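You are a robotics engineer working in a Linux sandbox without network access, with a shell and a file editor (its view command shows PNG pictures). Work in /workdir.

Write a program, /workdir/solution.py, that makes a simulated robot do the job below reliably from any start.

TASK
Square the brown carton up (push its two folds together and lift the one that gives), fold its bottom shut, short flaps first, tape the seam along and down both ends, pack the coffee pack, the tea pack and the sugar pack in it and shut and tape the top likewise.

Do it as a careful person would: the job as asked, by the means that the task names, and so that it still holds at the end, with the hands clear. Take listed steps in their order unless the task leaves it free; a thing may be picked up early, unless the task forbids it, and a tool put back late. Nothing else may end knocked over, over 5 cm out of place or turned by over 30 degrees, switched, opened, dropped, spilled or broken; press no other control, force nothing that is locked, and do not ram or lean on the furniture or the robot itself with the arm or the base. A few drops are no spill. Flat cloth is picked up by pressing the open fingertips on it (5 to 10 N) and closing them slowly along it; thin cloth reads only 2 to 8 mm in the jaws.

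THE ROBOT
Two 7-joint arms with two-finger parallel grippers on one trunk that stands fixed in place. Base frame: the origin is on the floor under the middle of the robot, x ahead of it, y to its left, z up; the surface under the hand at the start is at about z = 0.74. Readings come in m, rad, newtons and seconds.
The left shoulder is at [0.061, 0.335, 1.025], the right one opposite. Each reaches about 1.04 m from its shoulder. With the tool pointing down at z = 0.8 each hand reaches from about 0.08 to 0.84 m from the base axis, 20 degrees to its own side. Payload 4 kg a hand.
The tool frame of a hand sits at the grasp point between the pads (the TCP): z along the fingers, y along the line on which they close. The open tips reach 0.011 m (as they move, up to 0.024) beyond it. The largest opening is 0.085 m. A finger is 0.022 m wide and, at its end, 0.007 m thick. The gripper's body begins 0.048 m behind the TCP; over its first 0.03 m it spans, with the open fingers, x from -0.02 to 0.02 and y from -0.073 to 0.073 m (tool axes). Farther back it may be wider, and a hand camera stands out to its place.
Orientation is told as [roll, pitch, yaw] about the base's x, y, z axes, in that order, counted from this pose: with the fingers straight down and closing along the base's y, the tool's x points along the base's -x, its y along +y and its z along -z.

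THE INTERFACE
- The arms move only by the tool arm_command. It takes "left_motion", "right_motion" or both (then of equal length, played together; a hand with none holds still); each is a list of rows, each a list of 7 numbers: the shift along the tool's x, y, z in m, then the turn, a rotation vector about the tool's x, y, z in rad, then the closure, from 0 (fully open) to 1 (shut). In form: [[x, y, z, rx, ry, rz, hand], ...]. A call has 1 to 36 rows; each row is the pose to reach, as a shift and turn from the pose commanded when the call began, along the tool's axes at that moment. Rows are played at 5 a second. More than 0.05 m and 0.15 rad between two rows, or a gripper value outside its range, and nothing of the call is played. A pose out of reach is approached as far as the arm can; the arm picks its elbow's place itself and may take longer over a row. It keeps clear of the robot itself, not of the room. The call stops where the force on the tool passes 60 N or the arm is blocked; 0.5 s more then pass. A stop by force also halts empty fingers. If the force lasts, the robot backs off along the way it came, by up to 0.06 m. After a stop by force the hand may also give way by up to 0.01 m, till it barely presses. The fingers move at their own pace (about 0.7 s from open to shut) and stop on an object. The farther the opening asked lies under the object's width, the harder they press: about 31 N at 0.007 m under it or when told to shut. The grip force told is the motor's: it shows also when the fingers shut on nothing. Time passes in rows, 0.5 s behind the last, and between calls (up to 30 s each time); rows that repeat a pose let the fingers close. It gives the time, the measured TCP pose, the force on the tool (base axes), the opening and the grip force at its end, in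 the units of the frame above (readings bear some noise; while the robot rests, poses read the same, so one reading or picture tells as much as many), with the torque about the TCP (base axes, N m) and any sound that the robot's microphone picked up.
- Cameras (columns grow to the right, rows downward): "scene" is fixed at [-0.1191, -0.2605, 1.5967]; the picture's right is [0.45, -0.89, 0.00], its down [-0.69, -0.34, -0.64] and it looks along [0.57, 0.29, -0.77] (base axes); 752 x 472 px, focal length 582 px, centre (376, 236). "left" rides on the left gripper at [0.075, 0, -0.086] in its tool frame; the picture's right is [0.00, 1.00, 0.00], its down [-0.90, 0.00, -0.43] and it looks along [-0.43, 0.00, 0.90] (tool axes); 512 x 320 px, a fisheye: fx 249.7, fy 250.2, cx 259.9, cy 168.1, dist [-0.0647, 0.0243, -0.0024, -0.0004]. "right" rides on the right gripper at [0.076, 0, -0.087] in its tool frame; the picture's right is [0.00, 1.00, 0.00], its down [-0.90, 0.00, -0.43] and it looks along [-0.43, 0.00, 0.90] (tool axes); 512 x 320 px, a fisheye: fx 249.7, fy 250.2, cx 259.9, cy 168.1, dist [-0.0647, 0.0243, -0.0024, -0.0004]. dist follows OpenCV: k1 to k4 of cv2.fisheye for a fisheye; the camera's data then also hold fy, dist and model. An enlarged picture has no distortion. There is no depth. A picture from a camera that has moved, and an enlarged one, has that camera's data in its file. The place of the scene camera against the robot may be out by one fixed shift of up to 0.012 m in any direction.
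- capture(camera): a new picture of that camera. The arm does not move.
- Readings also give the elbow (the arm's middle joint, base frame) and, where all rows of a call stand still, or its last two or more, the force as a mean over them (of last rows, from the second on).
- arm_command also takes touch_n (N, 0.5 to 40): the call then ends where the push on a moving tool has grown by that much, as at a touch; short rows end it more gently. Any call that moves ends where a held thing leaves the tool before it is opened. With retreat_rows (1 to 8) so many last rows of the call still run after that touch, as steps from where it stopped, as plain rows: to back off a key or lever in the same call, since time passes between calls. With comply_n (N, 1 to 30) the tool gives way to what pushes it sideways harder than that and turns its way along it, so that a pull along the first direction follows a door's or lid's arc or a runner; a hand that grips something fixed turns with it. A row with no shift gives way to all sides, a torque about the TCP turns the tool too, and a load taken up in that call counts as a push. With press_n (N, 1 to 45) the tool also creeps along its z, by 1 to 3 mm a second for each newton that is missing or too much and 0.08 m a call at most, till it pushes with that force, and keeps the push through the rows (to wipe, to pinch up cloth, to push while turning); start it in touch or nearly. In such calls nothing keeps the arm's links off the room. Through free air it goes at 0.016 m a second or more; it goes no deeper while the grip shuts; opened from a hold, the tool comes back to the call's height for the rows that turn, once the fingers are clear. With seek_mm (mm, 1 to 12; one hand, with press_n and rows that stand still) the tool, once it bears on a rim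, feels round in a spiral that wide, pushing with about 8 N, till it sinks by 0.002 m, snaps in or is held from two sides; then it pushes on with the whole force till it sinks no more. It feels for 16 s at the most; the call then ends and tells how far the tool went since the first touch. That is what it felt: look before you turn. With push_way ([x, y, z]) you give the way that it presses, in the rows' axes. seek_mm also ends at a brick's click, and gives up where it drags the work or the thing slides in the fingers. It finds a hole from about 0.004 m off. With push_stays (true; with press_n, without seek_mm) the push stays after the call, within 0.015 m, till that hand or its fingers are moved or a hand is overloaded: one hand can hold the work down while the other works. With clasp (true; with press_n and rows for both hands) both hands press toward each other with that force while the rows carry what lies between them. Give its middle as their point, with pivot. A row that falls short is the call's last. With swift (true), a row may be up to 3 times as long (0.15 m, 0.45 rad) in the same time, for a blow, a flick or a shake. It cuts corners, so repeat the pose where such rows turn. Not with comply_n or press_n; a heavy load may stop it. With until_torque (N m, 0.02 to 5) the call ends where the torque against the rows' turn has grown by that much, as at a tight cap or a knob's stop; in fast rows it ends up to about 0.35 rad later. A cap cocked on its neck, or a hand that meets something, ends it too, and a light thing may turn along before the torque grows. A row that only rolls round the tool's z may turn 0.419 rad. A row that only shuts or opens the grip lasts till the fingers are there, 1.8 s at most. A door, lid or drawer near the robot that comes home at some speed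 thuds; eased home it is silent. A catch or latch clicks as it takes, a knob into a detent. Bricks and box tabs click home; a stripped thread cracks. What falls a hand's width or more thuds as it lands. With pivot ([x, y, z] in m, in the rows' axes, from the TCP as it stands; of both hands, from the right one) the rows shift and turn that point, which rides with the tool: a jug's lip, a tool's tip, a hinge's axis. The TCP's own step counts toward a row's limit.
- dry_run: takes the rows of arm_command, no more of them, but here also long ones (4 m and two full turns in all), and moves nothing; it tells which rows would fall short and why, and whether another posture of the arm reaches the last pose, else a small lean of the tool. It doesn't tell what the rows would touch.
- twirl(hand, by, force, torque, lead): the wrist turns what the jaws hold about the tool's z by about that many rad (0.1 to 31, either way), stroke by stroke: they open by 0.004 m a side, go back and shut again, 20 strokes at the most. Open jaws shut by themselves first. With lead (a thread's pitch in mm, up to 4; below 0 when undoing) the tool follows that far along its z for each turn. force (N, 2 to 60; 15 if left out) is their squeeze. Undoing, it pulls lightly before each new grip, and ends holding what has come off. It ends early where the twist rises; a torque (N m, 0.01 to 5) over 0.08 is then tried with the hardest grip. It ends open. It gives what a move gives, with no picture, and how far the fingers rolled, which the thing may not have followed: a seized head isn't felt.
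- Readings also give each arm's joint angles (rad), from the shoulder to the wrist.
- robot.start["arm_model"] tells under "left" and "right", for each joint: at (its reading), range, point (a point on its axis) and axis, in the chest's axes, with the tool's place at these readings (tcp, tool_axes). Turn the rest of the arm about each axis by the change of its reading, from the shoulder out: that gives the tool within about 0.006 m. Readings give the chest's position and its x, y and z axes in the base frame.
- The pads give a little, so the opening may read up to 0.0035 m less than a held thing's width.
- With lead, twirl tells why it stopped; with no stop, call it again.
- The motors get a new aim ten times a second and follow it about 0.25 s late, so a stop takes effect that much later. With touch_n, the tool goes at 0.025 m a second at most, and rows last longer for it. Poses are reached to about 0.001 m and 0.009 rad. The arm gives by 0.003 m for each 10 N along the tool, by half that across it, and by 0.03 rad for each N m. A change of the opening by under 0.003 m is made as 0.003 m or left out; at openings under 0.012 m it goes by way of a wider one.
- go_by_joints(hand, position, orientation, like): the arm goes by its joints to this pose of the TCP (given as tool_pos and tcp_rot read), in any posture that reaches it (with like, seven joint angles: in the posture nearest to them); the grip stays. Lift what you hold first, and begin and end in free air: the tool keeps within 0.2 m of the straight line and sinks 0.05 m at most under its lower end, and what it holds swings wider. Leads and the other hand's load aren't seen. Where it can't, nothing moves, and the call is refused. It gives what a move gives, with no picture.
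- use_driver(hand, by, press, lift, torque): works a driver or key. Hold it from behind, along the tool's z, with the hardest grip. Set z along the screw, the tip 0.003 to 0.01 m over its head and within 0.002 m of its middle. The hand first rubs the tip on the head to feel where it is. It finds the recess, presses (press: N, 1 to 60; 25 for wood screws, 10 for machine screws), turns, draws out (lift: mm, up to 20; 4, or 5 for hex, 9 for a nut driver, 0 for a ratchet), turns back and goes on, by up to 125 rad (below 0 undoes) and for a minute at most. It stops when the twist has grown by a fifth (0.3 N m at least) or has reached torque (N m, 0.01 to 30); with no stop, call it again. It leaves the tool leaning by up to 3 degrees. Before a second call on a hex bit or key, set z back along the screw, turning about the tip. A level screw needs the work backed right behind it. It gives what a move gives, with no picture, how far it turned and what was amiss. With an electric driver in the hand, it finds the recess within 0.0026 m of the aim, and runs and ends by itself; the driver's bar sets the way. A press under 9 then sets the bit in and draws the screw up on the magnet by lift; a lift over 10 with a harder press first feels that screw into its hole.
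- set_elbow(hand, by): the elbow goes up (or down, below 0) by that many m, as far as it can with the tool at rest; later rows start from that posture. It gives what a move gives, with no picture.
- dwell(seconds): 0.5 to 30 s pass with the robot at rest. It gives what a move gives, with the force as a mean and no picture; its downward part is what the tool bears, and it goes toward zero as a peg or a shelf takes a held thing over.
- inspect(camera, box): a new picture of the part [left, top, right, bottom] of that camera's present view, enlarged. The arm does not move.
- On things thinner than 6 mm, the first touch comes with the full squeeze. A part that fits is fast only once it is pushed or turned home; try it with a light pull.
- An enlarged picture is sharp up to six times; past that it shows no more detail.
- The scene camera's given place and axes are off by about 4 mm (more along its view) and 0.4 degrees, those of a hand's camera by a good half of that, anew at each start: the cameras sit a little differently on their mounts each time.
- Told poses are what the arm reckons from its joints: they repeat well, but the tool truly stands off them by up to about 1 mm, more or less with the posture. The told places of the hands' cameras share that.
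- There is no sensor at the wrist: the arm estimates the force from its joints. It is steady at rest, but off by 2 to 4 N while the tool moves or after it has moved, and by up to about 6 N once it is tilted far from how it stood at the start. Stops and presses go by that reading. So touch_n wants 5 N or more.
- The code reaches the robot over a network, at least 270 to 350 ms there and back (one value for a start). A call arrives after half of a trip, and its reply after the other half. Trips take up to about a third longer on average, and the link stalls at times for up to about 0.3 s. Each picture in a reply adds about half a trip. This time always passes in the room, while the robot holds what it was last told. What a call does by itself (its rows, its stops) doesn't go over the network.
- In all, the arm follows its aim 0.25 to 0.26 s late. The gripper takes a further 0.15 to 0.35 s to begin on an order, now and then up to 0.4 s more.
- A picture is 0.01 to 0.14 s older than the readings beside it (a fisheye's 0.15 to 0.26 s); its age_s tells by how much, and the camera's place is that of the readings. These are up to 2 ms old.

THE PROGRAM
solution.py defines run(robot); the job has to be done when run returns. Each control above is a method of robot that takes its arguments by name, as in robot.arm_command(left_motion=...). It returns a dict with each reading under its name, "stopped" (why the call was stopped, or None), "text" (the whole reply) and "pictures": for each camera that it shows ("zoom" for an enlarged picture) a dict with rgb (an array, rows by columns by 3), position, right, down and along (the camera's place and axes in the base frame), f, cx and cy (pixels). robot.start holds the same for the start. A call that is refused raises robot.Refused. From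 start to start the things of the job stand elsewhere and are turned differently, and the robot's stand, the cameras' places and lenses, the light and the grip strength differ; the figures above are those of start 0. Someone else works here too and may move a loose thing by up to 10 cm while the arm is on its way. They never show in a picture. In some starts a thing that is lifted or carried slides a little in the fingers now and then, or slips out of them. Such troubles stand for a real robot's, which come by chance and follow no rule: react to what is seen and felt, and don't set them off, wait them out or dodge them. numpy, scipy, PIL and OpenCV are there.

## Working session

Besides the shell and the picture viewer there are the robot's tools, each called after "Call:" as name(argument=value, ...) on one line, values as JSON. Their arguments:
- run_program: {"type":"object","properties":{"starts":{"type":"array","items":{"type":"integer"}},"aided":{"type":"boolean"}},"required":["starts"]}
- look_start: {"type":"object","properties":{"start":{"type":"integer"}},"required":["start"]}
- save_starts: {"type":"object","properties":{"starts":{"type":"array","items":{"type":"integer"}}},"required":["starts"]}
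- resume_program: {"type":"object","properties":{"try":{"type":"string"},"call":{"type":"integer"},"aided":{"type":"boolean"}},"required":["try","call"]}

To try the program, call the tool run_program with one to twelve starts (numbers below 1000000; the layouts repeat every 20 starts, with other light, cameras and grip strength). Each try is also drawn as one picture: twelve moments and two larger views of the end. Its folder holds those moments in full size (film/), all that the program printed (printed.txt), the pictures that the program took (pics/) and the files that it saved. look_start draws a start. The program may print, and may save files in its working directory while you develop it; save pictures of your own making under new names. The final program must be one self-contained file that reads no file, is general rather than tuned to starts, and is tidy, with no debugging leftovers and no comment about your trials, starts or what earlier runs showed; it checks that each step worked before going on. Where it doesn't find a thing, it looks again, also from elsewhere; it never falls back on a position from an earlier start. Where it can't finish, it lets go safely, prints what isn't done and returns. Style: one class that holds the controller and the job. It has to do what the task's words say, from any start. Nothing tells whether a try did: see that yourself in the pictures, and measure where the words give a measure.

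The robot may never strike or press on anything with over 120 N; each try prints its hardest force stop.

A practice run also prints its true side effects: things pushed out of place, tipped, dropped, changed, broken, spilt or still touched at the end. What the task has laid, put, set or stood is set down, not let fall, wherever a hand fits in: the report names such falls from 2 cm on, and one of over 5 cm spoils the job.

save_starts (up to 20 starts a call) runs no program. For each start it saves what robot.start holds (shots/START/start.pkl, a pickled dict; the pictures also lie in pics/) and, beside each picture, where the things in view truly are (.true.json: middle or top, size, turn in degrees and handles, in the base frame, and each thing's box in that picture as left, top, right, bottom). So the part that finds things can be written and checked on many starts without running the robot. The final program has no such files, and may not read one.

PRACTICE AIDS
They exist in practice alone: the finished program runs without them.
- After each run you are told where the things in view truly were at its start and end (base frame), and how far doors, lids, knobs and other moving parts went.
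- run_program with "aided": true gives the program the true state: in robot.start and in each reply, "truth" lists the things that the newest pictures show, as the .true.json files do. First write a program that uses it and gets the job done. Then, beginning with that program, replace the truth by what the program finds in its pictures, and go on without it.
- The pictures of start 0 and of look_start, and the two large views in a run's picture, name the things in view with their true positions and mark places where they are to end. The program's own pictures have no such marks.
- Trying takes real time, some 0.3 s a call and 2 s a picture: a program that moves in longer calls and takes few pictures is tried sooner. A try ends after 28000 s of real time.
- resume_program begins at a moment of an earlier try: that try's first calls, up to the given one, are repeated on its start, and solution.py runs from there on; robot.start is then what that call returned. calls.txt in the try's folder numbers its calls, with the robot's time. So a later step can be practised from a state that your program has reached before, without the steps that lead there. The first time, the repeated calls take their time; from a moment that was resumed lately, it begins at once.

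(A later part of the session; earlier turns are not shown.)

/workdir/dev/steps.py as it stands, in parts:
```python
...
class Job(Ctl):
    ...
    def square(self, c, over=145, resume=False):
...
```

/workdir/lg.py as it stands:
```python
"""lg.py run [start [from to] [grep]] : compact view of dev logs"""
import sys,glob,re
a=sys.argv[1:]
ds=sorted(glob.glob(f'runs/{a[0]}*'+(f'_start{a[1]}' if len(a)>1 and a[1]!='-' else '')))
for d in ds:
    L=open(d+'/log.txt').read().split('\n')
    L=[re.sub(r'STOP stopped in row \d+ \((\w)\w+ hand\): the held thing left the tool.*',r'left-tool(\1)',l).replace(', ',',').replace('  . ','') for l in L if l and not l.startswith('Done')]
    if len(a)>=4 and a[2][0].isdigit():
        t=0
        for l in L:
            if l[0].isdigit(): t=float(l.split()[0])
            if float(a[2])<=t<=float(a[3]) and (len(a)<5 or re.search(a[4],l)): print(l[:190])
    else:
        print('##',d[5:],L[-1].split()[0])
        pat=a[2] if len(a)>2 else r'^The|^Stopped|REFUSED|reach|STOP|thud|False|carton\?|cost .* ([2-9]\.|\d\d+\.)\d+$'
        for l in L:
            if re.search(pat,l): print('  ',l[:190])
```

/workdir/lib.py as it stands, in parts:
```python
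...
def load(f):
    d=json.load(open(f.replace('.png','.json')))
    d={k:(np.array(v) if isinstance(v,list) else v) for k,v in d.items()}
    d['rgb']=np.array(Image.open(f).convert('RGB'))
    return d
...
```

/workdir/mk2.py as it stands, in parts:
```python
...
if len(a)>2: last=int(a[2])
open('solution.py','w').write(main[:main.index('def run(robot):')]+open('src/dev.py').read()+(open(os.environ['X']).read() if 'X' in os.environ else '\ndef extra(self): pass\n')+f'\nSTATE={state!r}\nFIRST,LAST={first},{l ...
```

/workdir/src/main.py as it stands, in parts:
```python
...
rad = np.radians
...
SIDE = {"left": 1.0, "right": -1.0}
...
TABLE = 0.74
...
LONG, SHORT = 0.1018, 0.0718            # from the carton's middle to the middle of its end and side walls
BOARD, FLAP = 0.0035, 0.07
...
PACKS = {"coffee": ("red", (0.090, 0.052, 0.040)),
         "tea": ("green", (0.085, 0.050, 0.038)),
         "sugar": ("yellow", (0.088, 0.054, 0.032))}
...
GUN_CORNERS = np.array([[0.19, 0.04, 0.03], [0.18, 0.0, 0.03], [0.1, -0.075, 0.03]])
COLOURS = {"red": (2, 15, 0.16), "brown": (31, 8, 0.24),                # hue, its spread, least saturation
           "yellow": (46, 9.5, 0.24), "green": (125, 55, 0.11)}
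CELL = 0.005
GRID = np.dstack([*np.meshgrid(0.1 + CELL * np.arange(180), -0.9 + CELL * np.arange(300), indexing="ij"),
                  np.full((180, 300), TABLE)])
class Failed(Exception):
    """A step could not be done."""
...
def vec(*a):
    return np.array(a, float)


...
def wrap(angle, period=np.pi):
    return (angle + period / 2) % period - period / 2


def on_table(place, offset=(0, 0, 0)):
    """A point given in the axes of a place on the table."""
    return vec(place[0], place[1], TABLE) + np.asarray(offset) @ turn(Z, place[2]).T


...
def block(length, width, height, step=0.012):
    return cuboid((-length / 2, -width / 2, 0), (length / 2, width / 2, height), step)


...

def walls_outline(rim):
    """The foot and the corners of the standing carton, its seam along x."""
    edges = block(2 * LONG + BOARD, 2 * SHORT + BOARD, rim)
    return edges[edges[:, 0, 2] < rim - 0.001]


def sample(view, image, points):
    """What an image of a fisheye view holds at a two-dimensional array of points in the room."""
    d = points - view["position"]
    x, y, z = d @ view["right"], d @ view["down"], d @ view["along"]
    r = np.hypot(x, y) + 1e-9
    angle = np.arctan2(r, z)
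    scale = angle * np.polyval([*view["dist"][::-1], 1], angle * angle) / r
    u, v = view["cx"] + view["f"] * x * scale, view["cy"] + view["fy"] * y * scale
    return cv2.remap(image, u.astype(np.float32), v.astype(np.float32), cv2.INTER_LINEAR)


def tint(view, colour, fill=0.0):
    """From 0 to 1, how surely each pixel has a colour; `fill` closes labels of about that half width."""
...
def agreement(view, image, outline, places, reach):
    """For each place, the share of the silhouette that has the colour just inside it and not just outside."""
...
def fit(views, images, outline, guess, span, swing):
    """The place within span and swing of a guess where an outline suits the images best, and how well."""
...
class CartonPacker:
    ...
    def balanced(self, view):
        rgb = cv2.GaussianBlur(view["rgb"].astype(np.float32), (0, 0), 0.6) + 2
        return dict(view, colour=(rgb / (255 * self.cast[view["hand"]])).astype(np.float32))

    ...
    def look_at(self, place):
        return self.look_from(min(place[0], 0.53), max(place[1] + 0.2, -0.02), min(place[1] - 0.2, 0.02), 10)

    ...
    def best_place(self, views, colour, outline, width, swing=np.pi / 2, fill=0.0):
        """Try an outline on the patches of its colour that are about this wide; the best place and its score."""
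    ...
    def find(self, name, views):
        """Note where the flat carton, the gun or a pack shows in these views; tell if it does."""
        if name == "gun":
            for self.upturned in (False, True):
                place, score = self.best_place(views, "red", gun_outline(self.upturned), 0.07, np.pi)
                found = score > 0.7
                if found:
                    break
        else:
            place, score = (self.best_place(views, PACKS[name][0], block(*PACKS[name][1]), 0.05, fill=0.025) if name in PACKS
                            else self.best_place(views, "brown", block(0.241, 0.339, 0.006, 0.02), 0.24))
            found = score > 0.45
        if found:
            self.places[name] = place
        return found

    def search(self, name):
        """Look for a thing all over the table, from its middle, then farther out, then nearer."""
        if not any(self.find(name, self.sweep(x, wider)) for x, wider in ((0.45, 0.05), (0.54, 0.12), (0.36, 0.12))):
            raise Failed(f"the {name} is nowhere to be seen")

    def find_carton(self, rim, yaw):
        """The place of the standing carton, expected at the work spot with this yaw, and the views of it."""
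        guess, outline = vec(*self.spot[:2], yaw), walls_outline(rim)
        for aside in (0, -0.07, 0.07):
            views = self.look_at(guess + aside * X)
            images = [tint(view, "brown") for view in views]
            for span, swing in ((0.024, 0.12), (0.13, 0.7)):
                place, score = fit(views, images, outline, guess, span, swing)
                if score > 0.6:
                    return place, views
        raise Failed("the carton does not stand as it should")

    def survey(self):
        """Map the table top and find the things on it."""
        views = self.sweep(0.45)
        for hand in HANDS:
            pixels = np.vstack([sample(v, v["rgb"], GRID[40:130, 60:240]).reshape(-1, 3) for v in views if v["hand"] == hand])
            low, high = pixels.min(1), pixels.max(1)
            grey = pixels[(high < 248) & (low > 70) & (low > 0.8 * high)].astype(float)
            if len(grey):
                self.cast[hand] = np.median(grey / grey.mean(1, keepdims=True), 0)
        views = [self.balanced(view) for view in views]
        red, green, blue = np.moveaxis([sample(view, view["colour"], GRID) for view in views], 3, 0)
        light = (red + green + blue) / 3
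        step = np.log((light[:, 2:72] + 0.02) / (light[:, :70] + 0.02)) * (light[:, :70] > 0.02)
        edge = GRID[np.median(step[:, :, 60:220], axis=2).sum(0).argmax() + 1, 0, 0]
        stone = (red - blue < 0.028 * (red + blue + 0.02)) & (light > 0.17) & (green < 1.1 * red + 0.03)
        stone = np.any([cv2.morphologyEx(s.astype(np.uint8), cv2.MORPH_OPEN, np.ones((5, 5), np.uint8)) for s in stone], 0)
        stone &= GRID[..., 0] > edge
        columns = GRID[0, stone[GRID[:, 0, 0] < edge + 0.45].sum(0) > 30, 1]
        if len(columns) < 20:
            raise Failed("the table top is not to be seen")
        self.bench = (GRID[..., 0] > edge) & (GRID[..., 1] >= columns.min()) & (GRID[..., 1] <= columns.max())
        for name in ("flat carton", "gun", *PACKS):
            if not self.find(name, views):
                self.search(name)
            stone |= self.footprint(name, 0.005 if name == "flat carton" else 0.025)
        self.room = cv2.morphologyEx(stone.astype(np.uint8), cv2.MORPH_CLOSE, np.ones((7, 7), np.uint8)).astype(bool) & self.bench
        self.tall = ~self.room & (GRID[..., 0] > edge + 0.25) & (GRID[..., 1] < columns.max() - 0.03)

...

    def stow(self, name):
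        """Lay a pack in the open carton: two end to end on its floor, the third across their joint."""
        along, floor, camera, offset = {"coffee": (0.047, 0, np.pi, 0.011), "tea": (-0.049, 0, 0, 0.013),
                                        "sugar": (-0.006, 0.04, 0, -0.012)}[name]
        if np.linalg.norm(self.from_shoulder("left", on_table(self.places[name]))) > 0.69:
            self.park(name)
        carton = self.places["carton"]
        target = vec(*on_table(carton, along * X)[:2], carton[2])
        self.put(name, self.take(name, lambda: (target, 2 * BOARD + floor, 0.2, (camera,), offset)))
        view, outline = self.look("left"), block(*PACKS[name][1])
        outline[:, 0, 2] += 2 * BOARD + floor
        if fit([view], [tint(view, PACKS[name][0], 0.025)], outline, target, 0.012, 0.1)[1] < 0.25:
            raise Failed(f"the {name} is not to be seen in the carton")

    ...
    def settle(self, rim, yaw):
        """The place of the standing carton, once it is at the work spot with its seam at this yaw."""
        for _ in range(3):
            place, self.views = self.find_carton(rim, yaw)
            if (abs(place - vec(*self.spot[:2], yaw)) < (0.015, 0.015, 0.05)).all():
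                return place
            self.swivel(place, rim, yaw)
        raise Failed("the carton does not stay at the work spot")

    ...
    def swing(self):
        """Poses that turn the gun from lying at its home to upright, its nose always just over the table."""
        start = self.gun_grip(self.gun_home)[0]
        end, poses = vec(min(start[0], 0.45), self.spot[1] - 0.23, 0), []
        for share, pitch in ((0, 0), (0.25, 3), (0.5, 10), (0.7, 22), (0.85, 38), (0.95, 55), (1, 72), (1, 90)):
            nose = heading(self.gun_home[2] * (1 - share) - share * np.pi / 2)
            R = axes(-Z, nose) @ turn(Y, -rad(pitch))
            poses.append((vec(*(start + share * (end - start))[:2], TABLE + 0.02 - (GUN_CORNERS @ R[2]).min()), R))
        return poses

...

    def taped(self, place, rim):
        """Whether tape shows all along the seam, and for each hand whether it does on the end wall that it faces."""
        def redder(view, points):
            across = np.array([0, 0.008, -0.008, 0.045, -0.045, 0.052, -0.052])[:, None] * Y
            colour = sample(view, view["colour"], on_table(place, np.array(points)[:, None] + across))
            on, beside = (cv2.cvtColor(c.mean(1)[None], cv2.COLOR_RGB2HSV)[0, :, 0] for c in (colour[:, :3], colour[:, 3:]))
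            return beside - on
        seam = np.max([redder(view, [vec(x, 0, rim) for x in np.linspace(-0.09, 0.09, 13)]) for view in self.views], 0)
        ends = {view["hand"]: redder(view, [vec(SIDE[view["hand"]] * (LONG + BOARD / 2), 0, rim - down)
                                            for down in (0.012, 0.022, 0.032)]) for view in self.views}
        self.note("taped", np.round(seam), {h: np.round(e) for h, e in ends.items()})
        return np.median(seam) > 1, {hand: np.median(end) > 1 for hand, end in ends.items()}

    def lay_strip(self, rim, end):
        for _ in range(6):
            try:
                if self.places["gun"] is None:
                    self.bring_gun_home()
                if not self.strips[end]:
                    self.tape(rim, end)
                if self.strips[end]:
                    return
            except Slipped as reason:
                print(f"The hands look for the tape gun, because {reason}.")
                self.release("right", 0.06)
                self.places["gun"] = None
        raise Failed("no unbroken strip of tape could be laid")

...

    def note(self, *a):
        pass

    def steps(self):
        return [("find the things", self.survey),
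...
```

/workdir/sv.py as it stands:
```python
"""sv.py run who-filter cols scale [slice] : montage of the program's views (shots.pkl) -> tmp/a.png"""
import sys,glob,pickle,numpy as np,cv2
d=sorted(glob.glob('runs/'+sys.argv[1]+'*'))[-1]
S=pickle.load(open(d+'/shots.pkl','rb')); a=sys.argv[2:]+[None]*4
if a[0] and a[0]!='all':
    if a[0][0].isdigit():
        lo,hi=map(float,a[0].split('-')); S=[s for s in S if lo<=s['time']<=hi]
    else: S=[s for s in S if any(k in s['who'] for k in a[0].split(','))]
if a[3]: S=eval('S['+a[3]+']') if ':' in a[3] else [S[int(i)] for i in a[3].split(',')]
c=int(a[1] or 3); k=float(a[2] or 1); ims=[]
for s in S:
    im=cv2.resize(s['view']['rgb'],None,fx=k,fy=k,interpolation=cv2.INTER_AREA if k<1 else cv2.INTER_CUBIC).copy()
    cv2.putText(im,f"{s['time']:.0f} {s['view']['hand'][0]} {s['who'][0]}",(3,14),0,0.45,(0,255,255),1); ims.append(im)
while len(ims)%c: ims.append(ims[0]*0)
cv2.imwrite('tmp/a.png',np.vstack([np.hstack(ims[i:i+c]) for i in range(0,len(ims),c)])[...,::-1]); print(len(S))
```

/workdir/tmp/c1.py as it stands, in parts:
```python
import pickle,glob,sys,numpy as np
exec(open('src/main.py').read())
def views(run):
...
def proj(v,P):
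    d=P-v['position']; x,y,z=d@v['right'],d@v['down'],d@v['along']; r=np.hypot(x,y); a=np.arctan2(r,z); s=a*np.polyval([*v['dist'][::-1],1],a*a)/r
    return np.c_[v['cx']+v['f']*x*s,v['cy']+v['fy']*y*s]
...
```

```bash
cd /workdir && python3 - <<'E'
s=open('src/main.py').read()
a=s.index("def walls_outline(rim):"); b=s.index("def sample(view")
s=s[:a]+'''def walls_outline(rim, skew=0.0):
    """The foot and the corners of the standing carton, its seam along x and its end walls this far out of square."""
    edges = block(2 * LONG, 2 * SHORT, rim)
    edges[:, 0, 0] += skew * edges[:, 0, 1]
    return edges[edges[:, 0, 2] < rim - 0.001]


'''+s[b:]
a=s.index("    def find_carton(self"); b=s.index("    def survey(self")
s=s[:a]+'''    def find_carton(self, rim, yaw):
        """The place of the standing carton, expected at the work spot with this yaw, and the views of it."""
        def refined(skew):
            outline = walls_outline(rim, skew)
            better = fit(views, soft, outline, place, 0.018, 0.1)[0]
            return sum(agreement(view, image, outline, better[None], 0.002)[0] for view, image in zip(views, soft)), tuple(better)

        guess = vec(*self.spot[:2], yaw)
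        for aside in (0, -0.07, 0.07):
            views = self.look_at(guess + aside * X)
            images = [tint(view, "brown") for view in views]
            soft = [cv2.GaussianBlur(image, (0, 0), 1.6) for image in images]
            for span, swing in ((0.024, 0.12), (0.13, 0.7)):
                place, score = fit(views, images, walls_outline(rim), guess, span, swing)
                if score > 0.62:
                    return vec(*max(map(refined, np.linspace(-0.05, 0.05, 5)))[1]), views
        raise Failed("the carton does not stand as it should")

'''+s[b:]
s=s.replace("< (0.015, 0.015, 0.05)).all():","< (0.015, 0.015, 0.09)).all():")
s=s.replace("""            poses.append((vec(*(start + share * (end - start))[:2], TABLE + 0.02 - (GUN_CORNERS @ R[2]).min()), R))""",
"""            height = TABLE + np.interp(pitch, [55, 72], [0.006, 0.02]) - (GUN_CORNERS @ R[2]).min()
            poses.append((vec(*(start + share * (end - start))[:2], height), R))""")
open('src/main.py','w').write(s)
E
cat > tmp/p3.py <<'E'
import pickle,sys,numpy as np
exec(open('src/main.py').read())
rows=[]
for run,t,col in (('046_start108',(20,60),'green'),('046_start106',(1080,1096),'red')):
    S=[s for s in pickle.load(open(f'runs/{run}/shots.pkl','rb')) if t[0]<s['time']<t[1] and s['view']['hand']=='left'][:2]
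    row=[]
    for s in S:
        v=s['view']; rgb=cv2.GaussianBlur(v['rgb'].astype(np.float32),(0,0),0.6)+2; v=dict(v,colour=(rgb/(255*s['cast'])).astype(np.float32)); print(s['cast'],s['time'])
        row+=[v['rgb'][:220,100:420],(np.dstack([tint(v,col,0.025)]*3)*255).astype(np.uint8)[:220,100:420]]
    rows.append(np.hstack(row))
cv2.imwrite('tmp/a.png',np.vstack(rows)[...,::-1])
E
python3 tmp/p3.py; python3 lg.py 046 106 1040 1130 'put|find|take' | cut -c1-140
```

```text
[1. 1. 1.] 29.4
[1. 1. 1.] 37.4
[1.02242152 1.01219512 0.96521739] 1086.3
[1.02242152 1.01219512 0.96521739] 1094.6
1060 find coffee True [0.494,0.107,0.099] [1.0] err [0.5,0.8] -0.3
1062 take l[0.4836,0.1053,0.8148] F[1.3,1.6,0.5] w0.0725
1064 take l[0.4829,0.1054,0.7748] F[1.2,1.8,-0.8] w0.0725
1067 put l[0.4831,0.1061,0.8836] F[0.9,0.1,-1.9] w0.0403 ! left-tool(l)
1095 find coffee False [0.494,0.107,0.099] [0.33,0.19,0.43,0.24] 
1111 find coffee True [0.494,0.106,0.082] [0.92,0.36,0.4,0.21] err [0.0,-0.5] -1.3
1121 find coffee True [0.494,0.105,0.093] [1.0] err [-0.3,-1.5] -0.7
1123 take l[0.5045,0.1051,0.815] F[0.6,1.7,-0.7] w0.0722
1125 take l[0.5045,0.1049,0.7751] F[1.4,2.4,0.5] w0.0722
```

View /workdir/tmp/a.png

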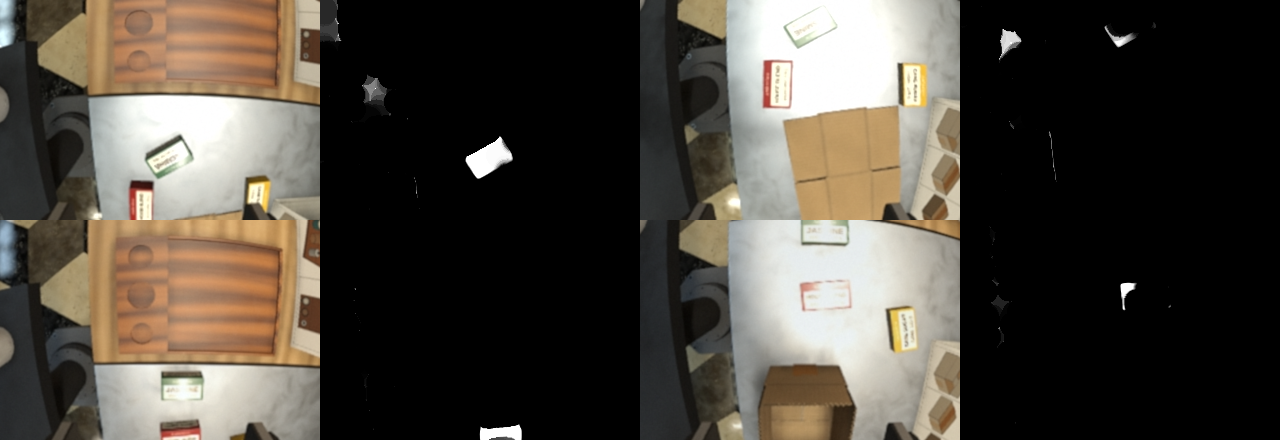

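```bash
cd /workdir && cat > tmp/p4.py <<'E'
import pickle,sys,numpy as np
exec(open('src/main.py').read())
S=pickle.load(open('runs/046_start108/shots.pkl','rb'))[:4]; st=pickle.load(open('runs/046_start108/state1.pkl','rb'))[1]
class R0: pass
r=R0(); r.start=pickle.load(open('shots/5/start.pkl','rb')); j=CartonPacker(r); j.__dict__.update(st); print(j.cast, GRID[j.bench].min(0), GRID[j.bench].max(0))
vs=[j.balanced(s['view']) for s in S]
ims=[tint(v,'green',0.025) for v in vs]; o=block(*PACKS['tea'][1])
print([agreement(v,i,o,np.array([[0.469,0.196,rad(-149)]]),0.004) for v,i in zip(vs,ims)])
print(j.best_place(vs,'green',o,0.05,fill=0.025))
cv2.imwrite('tmp/a.png',np.hstack([(i[:220,100:420]*255).astype(np.uint8) for i in ims]))
E
python3 tmp/p4.py
```

```text
{'left': array([1.01730104, 1.01875   , 0.96407186]), 'right': array([1.03030303, 1.01313321, 0.95620438])} [ 0.31  -0.585  0.74 ] [0.995 0.32  0.74 ]
[array([0.22753991]), array([0.10623113]), array([0.01105296]), array([0.1729753])]
(array([0.4745    , 0.19575   , 0.37012469]), np.float64(0.3044682230268206))
```

```bash
cd /workdir && cat >> tmp/p4.py <<'E'
v=vs[0]; hsv=cv2.cvtColor(v['colour'],cv2.COLOR_RGB2HSV)
box=(slice(125,190),slice(235,305))
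t0=tint(v,'green')
ims=[v['rgb'][box],np.dstack([np.clip(hsv[box][...,1]*800,0,255)]*3),np.dstack([t0[box]*255]*3),np.dstack([tint(v,'green',0.025)[box]*255]*3)]
cv2.imwrite('tmp/a.png',cv2.resize(np.hstack(ims).astype(np.uint8),None,fx=4,fy=4,interpolation=0)[...,::-1])
for r_ in (140,150,160,170): print(np.round(hsv[r_,244:296:4,0]).astype(int),np.round(hsv[r_,244:296:4,1]*100).astype(int))
E
python3 tmp/p4.py | tail -4
```

```text
[227 227 233 228 231 229 353  43  73 126 179 242 231] [ 4  4  3  3  3  3  1  8 12  7  2  5  3]
[218 225  24  51  95 112  48 329 242 239 238 116 231] [ 4  3  3 15 16  6  0  1  5  5  5  7  3]
[176  97  51  42  57  37  31   6 244 241 108 114 133] [ 4  9  8 12  4  8 10  3  4  2  4  8  4]
[223 213 105  65 103 117 120 120 180 240 234 244 242] [ 3  3 10  5  8 17 14  8  2  2  2  2  2]
```

View /workdir/tmp/a.png

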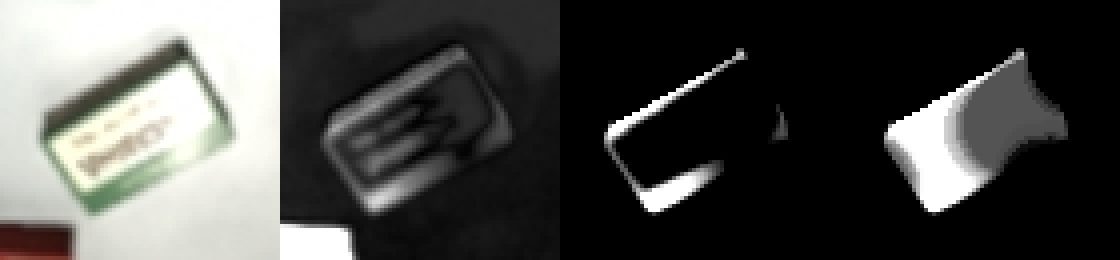

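```bash
cd /workdir && cat > tmp/p5.py <<'E'
import pickle,sys,glob,numpy as np
from multiprocessing import Pool
exec(open('src/main.py').read())
class R0: pass
r=R0(); r.start=pickle.load(open('shots/5/start.pkl','rb'))
tint0=tint
def hull(view,colour,fill=0.0):
    image=tint0(view,colour,fill)
    if fill:
        for c in cv2.findContours((image>0.5).astype(np.uint8),cv2.RETR_EXTERNAL,cv2.CHAIN_APPROX_SIMPLE)[0]:
            cv2.fillConvexPoly(image,cv2.convexHull(c),1.0)
    return image
C0=dict(COLOURS)
def one(run):
    global tint
    S=pickle.load(open(run+'/shots.pkl','rb')); j=CartonPacker(r); j.__dict__.update(pickle.load(open(run+'/state1.pkl','rb'))[1])
    G=[S[:4]]+[[s] for s in S if 'take' in s['who'][:1]]; Q=[s for s in S if 'search' in s['who'] and ('persist' in s['who'] or 'survey' in s['who'] or '<genexpr>' in s['who'])]
    G+=[Q[i:i+4] for i in range(0,len(Q),4)]; out=[]
    for g in G:
        vs=[j.balanced(s['view']) for s in g]; T={t['name']:t for s in g for t in s['truth']}
        for n,(col,size) in PACKS.items():
            t=T.get(n+' pack')
            if not t or t['centre'][2]>0.762: continue
            c=vec(*t['centre'])
            if len(g)==1 and np.linalg.norm((c-vs[0]['position']-0.075*vs[0]['along']/np.hypot(*vs[0]['along'][:2]))[:2])>0.03: continue
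            row=[]
            for f,k in VAR:
                tint=(tint0,hull)[f]; COLOURS[col]=(*C0[col][:2],C0[col][2]*k)
                p,s=j.best_place(vs,col,block(*size),0.05,fill=0.025); row.append([np.linalg.norm(p[:2]-c[:2])*1e3,abs(np.degrees(wrap(p[2]-rad(t['yaw'])))),s])
            out.append((run,g[0]['time'],n,len(g),row))
    return out
VAR=[(0,1),(0,0.75),(1,1),(1,0.75)]
R=sum(Pool(2).map(one,sorted(glob.glob('runs/046*')+glob.glob('runs/038*'))),[])
for n in PACKS:
  for L in (1,4):
    A=np.array([x[4] for x in R if x[2]==n and x[3]==L]); print(n,L,len(A))
    for k,v in enumerate(VAR): a=A[:,k]; ok=a[:,2]>0.45; print('   ',v,'miss',(~ok).sum(),'err',a[ok,:2].mean(0).round(1),a[ok,:2].max(0).round(1),'low',np.sort(a[:,2])[:4].round(2))
E
OMP_NUM_THREADS=1 python3 tmp/p5.py
```

```text
coffee 1 23
    (0, 1) miss 0 err [2.1 0.4] [4.9 1.3] low [0.79 0.84 0.93 0.96]
    (0, 0.75) miss 0 err [2.  0.3] [5. 1.] low [0.88 0.89 0.9  0.94]
    (1, 1) miss 0 err [2.2 0.5] [4.8 1.9] low [0.64 0.93 0.94 0.95]
    (1, 0.75) miss 2 err [2.  0.5] [4.7 1.1] low [0.37 0.4  0.6  0.62]
coffee 4 23
    (0, 1) miss 1 err [2.9 0.9] [8.7 2.5] low [0.43 0.59 0.59 0.64]
    (0, 0.75) miss 1 err [3.5 0.7] [23.7  2.2] low [0.38 0.56 0.58 0.62]
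    (1, 1) miss 0 err [31.7  4.9] [672.8  87.2] low [0.46 0.59 0.62 0.63]
    (1, 0.75) miss 1 err [56.6  7.6] [709.4  85. ] low [0.41 0.51 0.52 0.54]
tea 1 17
    (0, 1) miss 0 err [2.2 0.4] [4.3 1.2] low [0.6  0.65 0.67 0.8 ]
    (0, 0.75) miss 0 err [2.2 0.4] [4.6 1.1] low [0.68 0.71 0.84 0.92]
    (1, 1) miss 0 err [2.2 0.4] [4.3 1.2] low [0.74 0.81 0.95 0.98]
    (1, 0.75) miss 0 err [2.2 0.3] [4.6 1.2] low [0.76 0.83 0.94 0.97]
tea 4 23
    (0, 1) miss 3 err [3.5 1. ] [10.   3.4] low [0.3  0.37 0.44 0.46]
    (0, 0.75) miss 1 err [2.8 0.9] [5.1 3.2] low [0.43 0.45 0.47 0.61]
    (1, 1) miss 0 err [3.  1.1] [6.2 3.2] low [0.46 0.53 0.59 0.6 ]
    (1, 0.75) miss 0 err [21.   2.8] [420.2  45.5] low [0.56 0.59 0.6  0.65]
sugar 1 17
    (0, 1) miss 0 err [1.6 0.3] [5.1 0.8] low [0.79 0.8  0.83 0.83]
    (0, 0.75) miss 0 err [1.6 0.3] [4.7 0.9] low [0.72 0.81 0.83 0.85]
    (1, 1) miss 1 err [4.2 4.8] [38.9 71.2] low [0.43 0.49 0.61 0.71]
    (1, 0.75) miss 2 err [4.2 4.8] [41.8 66.6] low [0.32 0.45 0.5  0.71]
sugar 4 23
    (0, 1) miss 0 err [3.7 1. ] [8.2 5.2] low [0.5  0.61 0.72 0.73]
    (0, 0.75) miss 3 err [18.1  1.3] [303.4   8.4] low [0.21 0.27 0.42 0.46]
    (1, 1) miss 6 err [3.  0.8] [6.7 2.5] low [0.28 0.33 0.34 0.37]
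    (1, 0.75) miss 10 err [173.6  14.9] [641.3  66.1] low [0.26 0.3  0.33 0.34]
```

```bash
cd /workdir && python3 - <<'E'
s=open('src/main.py').read()
s=s.replace('"green": (125, 55, 0.11)}','"green": (125, 55, 0.085)}').replace("found = score > 0.45","found = score > 0.5")
open('src/main.py','w').write(s)
E
for n in 100 101 106; do echo "# $n"; grep -B2 -A1 "^The" runs/046_start$n/log.txt | cut -c1-135; done; grep -h "find flat" runs/046*/log.txt | grep -o '\] \[[0-9., ]*\]' | tr -d '\n' | cut -c1-600; echo; grep -h "stowed" runs/046*/log.txt | cut -d' ' -f3- | cut -c1-40 | tr '\n' ';'; echo; for n in 100 101 104 106 107 108 109; do echo $n $(grep hub runs/046_start$n/log.txt | python3 -c "
import sys,re
print(*[' '.join(str(round(float(x))) for x in re.search(r'\[(.*?)\]',l).group(1).split())+',' for l in sys.stdin])" | cut -c1-230) $(grep -m1 -o "grip [0-9.]*" runs/046_start$n/log.txt); done
```

```text
# 100
725   . tape r[0.3742, -0.2206, 0.949] F[5.0, 3.4, 1.4] w0.0218
728   . tape r[0.3751, -0.2322, 0.9253] F[1.3, 1.7, 1.7] w0.0104 ! STOP stopped in row 11 (right hand): the held thing left the tool; t
The hands look for the tape gun, because the right hand lost what it held.
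749 find gun True [0.34, -0.231, -1.981] [0.18, 0.91, 0.26, 0.05] err [0.8, 2.4] 0.5
--
1533 hub [ 69.2 -27.3 -24.9] T [ 0.11  0.15 -0.06] grip 40.0
1539   . tape r[0.3741, -0.2377, 0.9134] F[2.2, 0.4, 0.3] w0.0104 ! STOP stopped in row 21 (right hand): the held thing left the tool; 
The hands look for the tape gun, because the right hand lost what it held.
1560 find gun True [0.358, -0.289, -1.009] [0.22, 1.0] err [-0.6, 3.2] 0.2
# 101
903   . put l[0.4839, 0.1817, 0.9749] F[2.0, 0.4, -1.3] w0.0403 ! heard: thud | STOP stopped in row 8 (left hand): the held thing left 
903 stowed coffee [0.06] [0.477, 0.19, 0.76]
The coffee slipped out of the hand; looking for it.
922 find coffee True [0.476, 0.188, 0.022] [0.59, 0.44, 0.23, 0.09] err [-2.8, -2.8] 2.3
# 106
1067   . put l[0.4831, 0.1061, 0.8836] F[0.9, 0.1, -1.9] w0.0403 ! STOP stopped in row 4 (left hand): the held thing left the tool; the
1067 stowed coffee [1.0] [0.494, 0.106, 0.76]
The coffee slipped out of the hand; looking for it.
1095 find coffee False [0.494, 0.107, 0.099] [0.33, 0.19, 0.43, 0.24] 
--
1735 hub [ 69.3 -24.  -23.1] T [-0.54  0.07 -0.07] grip 20.5
1739   . tape r[0.6111, -0.15, 0.9529] F[3.0, -2.1, -0.1] w0.0104 ! STOP stopped in row 15 (right hand): the held thing left the tool; 
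The hands look for the tape gun, because the right hand lost what it held.
1762 find gun True [0.627, -0.2, -1.948] [0.24, 0.84] err [-1.6, 3.8] -0.6
] [0.73, 0.1]] [0.67, 0.1, 0.17]] [0.76, 0.1, 0.17]] [0.91, 0.14]] [0.88, 0.17, 0.19]] [0.85, 0.17, 0.18]] [0.69, 0.18]] [0.69, 0.08]] [0.75, 0.08]] [0.83]] [0.88]] [0.88, 0.13]] [0.76, 0.1]] [0.78, 0.14, 0.16]] [0.82, 0.16, 0.21]] [0.85, 0.14, 0.17]] [0.82, 0.23, 0.12]] [0.88]] [0.85]] [0.84, 0.15, 0.14]] [0.79, 0.09, 0.14, 0.13]] [0.77, 0.13, 0.21, 0.2]] [0.73, 0.17, 0.17, 0.14]] [0.86, 0.11]] [0.83, 0.09]] [0.84, 0.11]

coffee [0.92] [0.388, 0.052, 0.767];tea [0.88] [0.387, -0.044, 0.766];sugar [0.78] [0.388, -0.001, 0.802];coffee [0.06] [0.477, 0.19, 0.76];coffee [0.98] [0.412, -0.082, 0.767];tea [0.93] [0.413, -0.174, 0.766];sugar [0.54] [0.413, -0.132, 0.802];coffee [0.92] [0.455, -0.091, 0.767];tea [1.0] [0.45, -0.184, 0.766];sugar [0.4] [0.453, -0.144, 0.802];coffee [1.0] [0.494, 0.106, 0.76];coffee [0.95] [0.456, -0.105, 0.767];tea [0.98] [0.454, -0.199, 0.766];sugar [0.8] [0.455, -0.157, 0.802];coffee [0.98] [0.486, -0.068, 0.767];tea [1.0] [0.482, -0.166, 0.766];sugar [0.42] [0.484, -0.125, 0.802];coffee [0.99] [0.448, 0.018, 0.767];tea [1.0] [0.448, -0.079, 0.766];sugar [0.84] [0.449, -0.037, 0.802];coffee [0.94] [0.449, -0.043, 0.767];tea [0.98] [0.45, -0.143, 0.766];sugar [0.34] [0.451, -0.101, 0.802];
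100 69 -27 -25, 70 -26 -25, 70 -26 -25, 69 -27 -25, 69 -27 -24, 71 -25 -21, 71 -26 -21, 69 -26 -24, 68 -27 -24, 69 -27 -24, 70 -26 -24, 70 -26 -24, 70 -27 -24, 69 -27 -25, 70 -26 -24, 69 -27 -25, 70 -26 -24, 70 -26 -24, 70 -26 -25, 70 grip 39.5
101 70 -25 -25, 69 -24 -24, 70 -25 -25, 70 -26 -25, 69 -25 -25, 71 -24 -24, 70 -25 -26, 69 -26 -25, 70 -26 -26, 70 -25 -25, 74 -24 -22, 74 -25 -24, 69 -25 -25, 69 -24 -24, 70 -25 -25, 70 -26 -26, grip 30.4
104 68 -27 -23, 68 -27 -23, 68 -27 -23, 68 -27 -23, 68 -27 -23, 67 -27 -22, 67 -27 -23, 68 -28 -23, 67 -27 -23, 68 -27 -23, 67 -28 -24, 68 -27 -24, 68 -27 -23, 68 -27 -23, 67 -27 -23, 68 -27 -23, grip 39.2
106 69 -25 -27, 70 -24 -21, 69 -24 -22, 71 -25 -22, 68 -25 -27, 69 -24 -22, 70 -24 -22, 62 -22 -1, 69 -25 -26, 70 -24 -17, 71 -24 -19, 69 -25 -27, 70 -24 -18, 71 -24 -19, 69 -25 -27, 70 -24 -18, 71 -24 -19, 69 -25 -27, 70 -24 -18, 71 grip 21.3
107 70 -24 -24, 71 -25 -22, 71 -25 -23, 71 -25 -25, 69 -25 -24, 69 -25 -23, 70 -25 -23, 70 -26 -24, 69 -24 -24, 69 -24 -23, 69 -25 -23, 70 -24 -24, 70 -25 -24, 70 -24 -23, 70 -25 -24, 70 -25 -24, grip 38.8
108 70 -26 -27, 70 -26 -27, 70 -26 -27, 71 -26 -26, 69 -27 -26, 68 -26 -27, 69 -27 -26, 69 -27 -26, 69 -27 -27, 69 -26 -27, 69 -27 -27, 70 -27 -27, 69 -27 -27, 68 -26 -26, 68 -27 -27, 70 -26 -27, grip 37.0
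109 69 -26 -24, 70 -26 -18, 70 -26 -18, 72 -27 -16, 69 -27 -24, 71 -25 -14, 72 -26 -16, 68 -27 -23, 70 -26 -17, 71 -26 -18, 72 -27 -17, 68 -26 -23, 69 -26 -18, 70 -26 -19, 70 -26 -18, 68 -26 -24, 70 -25 -15, 70 -26 -16, 69 -27 -23, 70 grip 21.3
```

```bash
cd /workdir && for n in 100 101 104 106 107 108 109 118; do grep taped runs/046_start$n/log.txt | python3 -c "
import sys,re,numpy as np
o=[]
for l in sys.stdin:
    g=[np.median([float(x) for x in m.replace(',',' ').split()]) for m in re.findall(r'\[([-0-9., e]+)\]',l)]; o.append('%s: %.0f %.0f %.0f'%(l.split()[0],*g))
print($n,' | '.join(o))"; done; python3 sv.py 046_start104 all 1 1 >/dev/null; python3 - <<'E'
exec(open('tmp/c1.py').read().split("if __name__")[0])
import re
rows=[]
for n in (100,101,104,106,107,108,109,118):
    run=f'runs/046_start{n}'; ts=[float(l.split()[0]) for l in open(run+'/log.txt') if ' taped ' in l][:2]; V=views(run); row=[]
    for t in ts:
        _,vs,true,rim=min(V,key=lambda x:abs(x[0]-t))
        for v in vs:
            c=proj(v,on_table(true,[(0,0,rim)]))[0].astype(int); row.append(v['rgb'][c[1]-100:c[1]+40,c[0]-70:c[0]+70])
    while len(row)<4: row.append(row[0]*0)
    rows.append(np.hstack(row))
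cv2.imwrite('tmp/a.png',np.hstack([np.vstack(rows[:4]),np.vstack(rows[4:])])[...,::-1])
E
```

```text
100 600: 4 2 0 | 913: 4 2 4 | 1448: 4 3 3 | 1812: 4 3 5
101 609: 4 2 1 | 819: 4 2 5 | 1337: 5 3 -1 | 1552: 5 3 6
104 567: 4 3 0 | 778: 4 2 4 | 1546: 5 3 0 | 1761: 4 3 4
106 717: 3 2 1 | 977: 2 2 4
107 589: 3 2 0 | 795: 3 2 3 | 1272: 3 3 1 | 1479: 3 3 4
108 693: 2 2 -1 | 906: 2 2 4 | 1391: 3 3 1 | 1606: 3 3 5
109 570: 4 2 0 | 835: 3 2 4 | 1374: 4 3 1 | 1641: 4 3 4
118 523: 4 1 1
```

View /workdir/tmp/a.png

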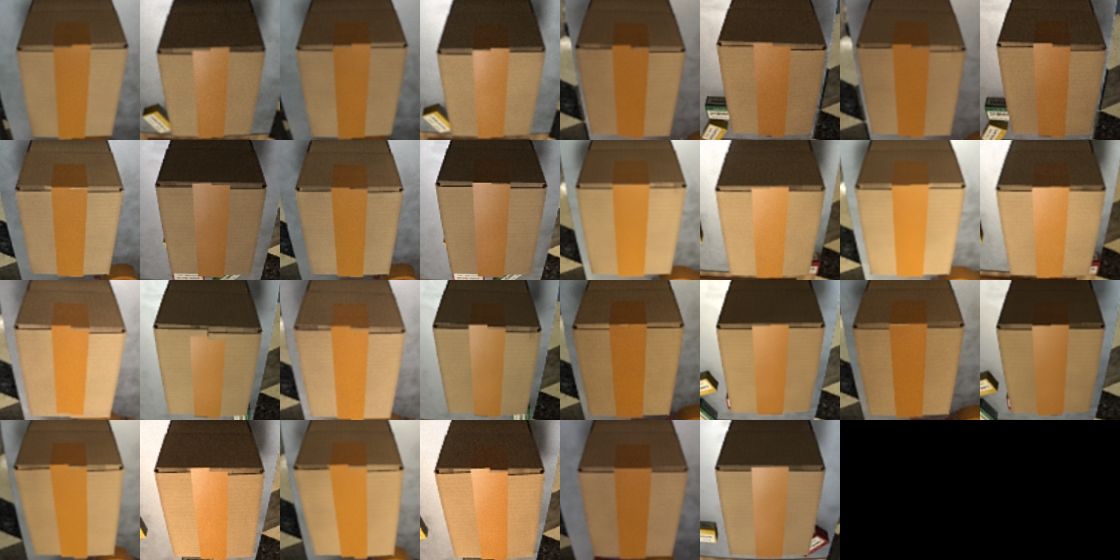

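```bash
cd /workdir && cat > tmp/t7.py <<'E'
exec(open('tmp/c1.py').read().split("if __name__")[0])
out={}
for run in sorted(glob.glob('runs/046*')+glob.glob('runs/038*')):
    ts=[float(l.split()[0]) for l in open(run+'/log.txt') if ' taped ' in l]; V=views(run); seen={}
    for t in ts:
        _,vs,true,rim=min(V,key=lambda x:abs(x[0]-t)); first=rim not in seen; seen[rim]=1
        true=vec(true[0],true[1],true[2]%np.pi)
        def m(view,points):
            across=np.array([0,0.008,-0.008,0.045,-0.045,0.052,-0.052])[:,None]*Y
            c=sample(view,view['colour'],on_table(true,np.array(points)[:,None]+across)); d=np.log(c[:,:3].mean(1)/c[:,3:].mean(1))
            return np.c_[d[:,0]-d[:,1],d[:,0]-d[:,2],d[:,0]]
        seam=np.max([m(v,[vec(x,0,rim) for x in np.linspace(-0.085,0.085,12)]) for v in vs],0)
        out.setdefault('seam med',[]).append(np.median(seam,0)); out.setdefault('seam min',[]).append(seam.min(0))
        for v in vs:
            e=np.median(m(v,[vec(SIDE[v['hand']]*(LONG+BOARD/2),0,rim-d) for d in (0.012,0.022,0.032)]),0)
            out.setdefault(v['hand']+(' bare' if first and v['hand']=='right' else ' taped'),[]).append(e)
for k,a in out.items():
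    a=np.array(a); print(k,len(a),*[f"| {a[:,i].min():.3f} {np.median(a[:,i]):.3f} {a[:,i].max():.3f}" for i in range(3)])
print(np.sort(np.array(out['right taped'])[:,0]).round(3)); print(np.sort(np.array(out['right bare'])[:,0]).round(3))
E
python3 tmp/t7.py
```

```text
seam med 43 | 0.211 0.228 0.235 | 0.774 0.841 0.918 | 0.056 0.087 0.124
seam min 43 | 0.144 0.200 0.226 | 0.460 0.623 0.753 | 0.037 0.064 0.105
left taped 43 | 0.169 0.190 0.219 | 0.430 0.542 0.758 | 0.012 0.070 0.109
right bare 22 | -0.013 0.002 0.014 | -0.017 0.006 0.056 | -0.031 -0.006 0.023
right taped 21 | 0.122 0.160 0.200 | 0.184 0.349 0.548 | 0.034 0.090 0.148
[0.122 0.126 0.129 0.131 0.133 0.137 0.147 0.147 0.147 0.156 0.16  0.166
 0.17  0.178 0.179 0.181 0.182 0.19  0.19  0.194 0.2  ]
[-0.013 -0.007 -0.006 -0.004 -0.003 -0.001 -0.001 -0.001 -0.     0.
  0.001  0.003  0.005  0.006  0.006  0.007  0.007  0.011  0.011  0.011
  0.012  0.014]
```

```bash
cd /workdir && python3 - <<'E'
s=open('src/main.py').read()
a=s.index("    def taped(self"); b=s.index("    def lay_strip(")
s=s[:a]+'''    def taped(self, place, rim):
        """Whether tape shows all along the seam, and for each hand whether it does on the end wall that it faces."""
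        def redder(view, points):
            across = np.array([0, 0.008, -0.008, 0.045, -0.045, 0.052, -0.052])[:, None] * Y
            colour = sample(view, view["colour"], on_table(place, np.array(points)[:, None] + across))
            redness = colour[..., 0] / (colour[..., 1] + 1e-6)
            return redness[:, :3].mean(1) > 1.07 * redness[:, 3:].mean(1)

        seam = np.any([redder(view, [vec(x, 0, rim) for x in np.linspace(-0.08, 0.08, 11)]) for view in self.views], 0)
        ends = {view["hand"]: redder(view, [vec(SIDE[view["hand"]] * LONG, 0, rim - down) for down in (0.012, 0.022, 0.032)])
                for view in self.views}
        return seam.all(), {hand: end.sum() >= 2 for hand, end in ends.items()}

'''+s[b:]
s=s.replace('''    def note(self, *a):
        pass

''','')
open('src/main.py','w').write(s)
d=open('src/dev.py').read()
d=d.replace("    def stow(self, name):","""    def taped(self, *a):
        r = super().taped(*a); self.note("taped", bool(r[0]), {h: bool(e) for h, e in r[1].items()}); return r
    def stow(self, name):""")
open('src/dev.py','w').write(d)
E
cat > jumps.py <<'E'
import pickle,glob,sys,numpy as np
for run in sorted(sum((glob.glob(f'runs/{r}*') for r in sys.argv[1:]),[])):
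    last={}; o=[]
    for s in pickle.load(open(run+'/shots.pkl','rb')):
        for t in s['truth']:
            n=t['name']
            if n not in ('coffee pack','tea pack','sugar pack','red tape gun','brown carton inside top','carton leaflet'): continue
            c=np.array(t['centre'])
            if n in last and np.linalg.norm((c-last[n][1])[:2])>0.02 and 'hub_in_hand' not in s['who']+last[n][2] and not(n.endswith('pack') and c[2]>0.763) and not (n.endswith('top') and abs(c[2]-last[n][1][2])>0.02):
                o.append(f"{n.split()[-1 if n[0] in 'rb' else 0]} {last[n][0]:.0f}>{s['time']:.0f} {np.linalg.norm((c-last[n][1])[:2])*100:.0f}cm")
            last[n]=(s['time'],c,s['who'])
    print(run[5:],'; '.join(o))
E
python3 jumps.py 038 046
```

```text
038_start0 coffee 96>123 10cm
038_start11 coffee 56>84 10cm; tea 84>116 4cm; sugar 116>148 17cm
038_start15 coffee 44>73 15cm
038_start18 
038_start2 coffee 59>89 6cm
038_start3 sugar 86>110 14cm; tea 110>137 8cm
046_start100 coffee 76>103 11cm
046_start101 coffee 58>71 7cm; coffee 87>117 22cm
046_start104 coffee 53>80 2cm
046_start106 tea 58>90 3cm; sugar 1178>1194 9cm
046_start107 
046_start108 sugar 92>119 3cm; coffee 119>149 17cm
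046_start109 coffee 56>85 2cm
046_start118 
```

```bash
cd /workdir && python3 lg.py 046 101 36 100 'find|take|put' | cut -c1-120; python3 lg.py 046 106 1170 1230 'find|take|put' | cut -c1-120; python3 lg.py 046 104 1000 1330 'carton|find|swivel' | cut -c1-100 | head -30
```

```text
37 find flat carton True [0.411,-0.201,0.38] [0.91,0.14] 
37 find gun True [0.564,-0.474,0.051] [0.5,0.91,0.29,0.28] err [-2.6,-3.5] -0.1
37 find coffee True [0.375,0.066,1.525] [0.97,0.45,0.48,0.07] err [-2.8,-2.0] -0.6
37 find tea True [0.36,0.182,0.95] [0.9,0.12,0.16] err [-3.0,-2.3] 1.4
37 find sugar True [0.495,0.074,-1.385] [0.61,0.25,0.21,0.24] err [-2.0,-8.0] -0.4
58 find coffee True [0.379,0.072,1.549] [0.84,0.19] err [1.0,3.5] 0.7
60 take l[0.3789,0.071,0.8149] F[1.3,-1.1,-1.4] w0.0725
62 take l[0.38,0.0716,0.7944] F[1.9,0.2,-0.8] w0.0725 ! touch
64 take l[0.3791,0.0715,0.8544] F[0.0,-0.2,-0.6] w0.0725
71 find coffee True [0.313,0.049,1.472] [0.74,0.11] err [-2.2,2.7] -1.7
87 find coffee True [0.314,0.045,1.496] [0.99,0.24,0.17] err [-1.5,-1.0] -0.3
89 take l[0.3132,0.0455,0.8148] F[0.0,-1.3,-1.0] w0.0725
92 take l[0.313,0.0453,0.7742] F[2.3,-1.9,-1.6] w0.0725
98 put l[0.4748,0.1895,0.8448] F[2.3,-1.0,-2.6] w0.0513
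100 put l[0.4743,0.1898,0.7946] F[-0.7,-0.3,-2.3] w0.0513
1171 put l[0.4551,-0.1867,0.9748] F[1.1,1.2,-1.7] w0.0603
1178 find sugar True [0.656,0.046,-1.359] [0.97,0.62,0.28,0.25] err [1.3,-0.5] 0.1
1180 take l[0.6587,0.0338,0.8149] F[1.3,2.1,-1.9] w0.0744
1183 take l[0.6586,0.0341,0.7747] F[1.6,1.1,0.3] w0.0744
1188 take l[0.6588,0.0342,0.835] F[0.8,2.2,-1.6] w0.0744
1194 find sugar True [0.694,0.128,-1.327] [0.86,0.44,0.24,0.19] err [2.5,0.0] 1.0
1202 find sugar True [0.693,0.128,-1.341] [1.0,0.38,0.22,0.16] err [1.0,-0.5] 0.1
1204 take l[0.6957,0.1157,0.8156] F[2.0,0.7,0.4] w0.0744
1207 take l[0.6958,0.1159,0.7756] F[0.8,1.1,0.4] w0.0744
1215 put l[0.4545,-0.1683,0.9745] F[2.0,2.4,-1.4] w0.0548
1218 put l[0.4547,-0.1689,0.8415] F[1.3,1.5,-1.5] w0.054
1220 put l[0.4548,-0.1687,0.8254] F[0.9,0.6,-1.5] w0.054 ! touch
1224 put l[0.454,-0.1684,0.9753] F[-0.1,1.3,-1.2] w0.0644
1026 find sugar True [0.51,0.113,1.546] [0.87,0.29,0.2,0.1] err [0.0,0.2] -0.4
1054 carton [0.4515,-0.1298,1.5695] [0.69] true [0.526,-0.134,0.792] -92 bbf=90 bw=93 lbf=90 lw=87 r
1123 carton [0.4585,-0.136,1.5984] [0.88] true [0.526,-0.13,0.792] -92 bw=93 fbf=90 lbf=90 ltf=58 lw
1146 swivel l[0.4547,0.0027,0.8319] F[-1.6,0.4,1.0] w0.0598 r[0.4618,-0.2748,0.832] F[0.3,-1.8,-1.1]
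1154 swivel l[0.3328,-0.1357,0.8303] F[-6.8,2.2,-1.5] w0.0605 r[0.5649,-0.1368,0.8324] F[7.4,-2.3,-2
1156 swivel l[0.3242,-0.135,0.8322] F[0.0,0.0,-0.1] w0.0598 r[0.5758,-0.135,0.8316] F[-0.3,-2.3,-1.3
1160 swivel l[0.4539,0.0383,0.9618] F[-1.2,0.7,0.2] w0.0598 r[0.4629,-0.3103,0.9614] F[-0.2,-2.3,-2.
1184 carton [0.4448,-0.1425,-0.0479] [1.0] true [0.45,-0.067,0.792] -3 bbf=90 bw=93 fbf=90 ltf=58 lw
1227 carton [0.4455,-0.142,-0.0433] [1.0] true [0.45,-0.066,0.792] -2 bbf=90 btf=52 bw=93 fbf=90 ftf
1237 find gun True [0.528,-0.486,0.28] [1.0,0.25] err [-0.1,0.8] 0.0
1305 find gun True [0.528,-0.486,0.271] [0.98,0.23] err [0.4,-0.1] -0.5
1320 carton [0.4444,-0.1422,-0.052] [1.0] true [0.449,-0.066,0.792] -3 bbf=90 btf=90 bw=93 fbf=90 ft
```

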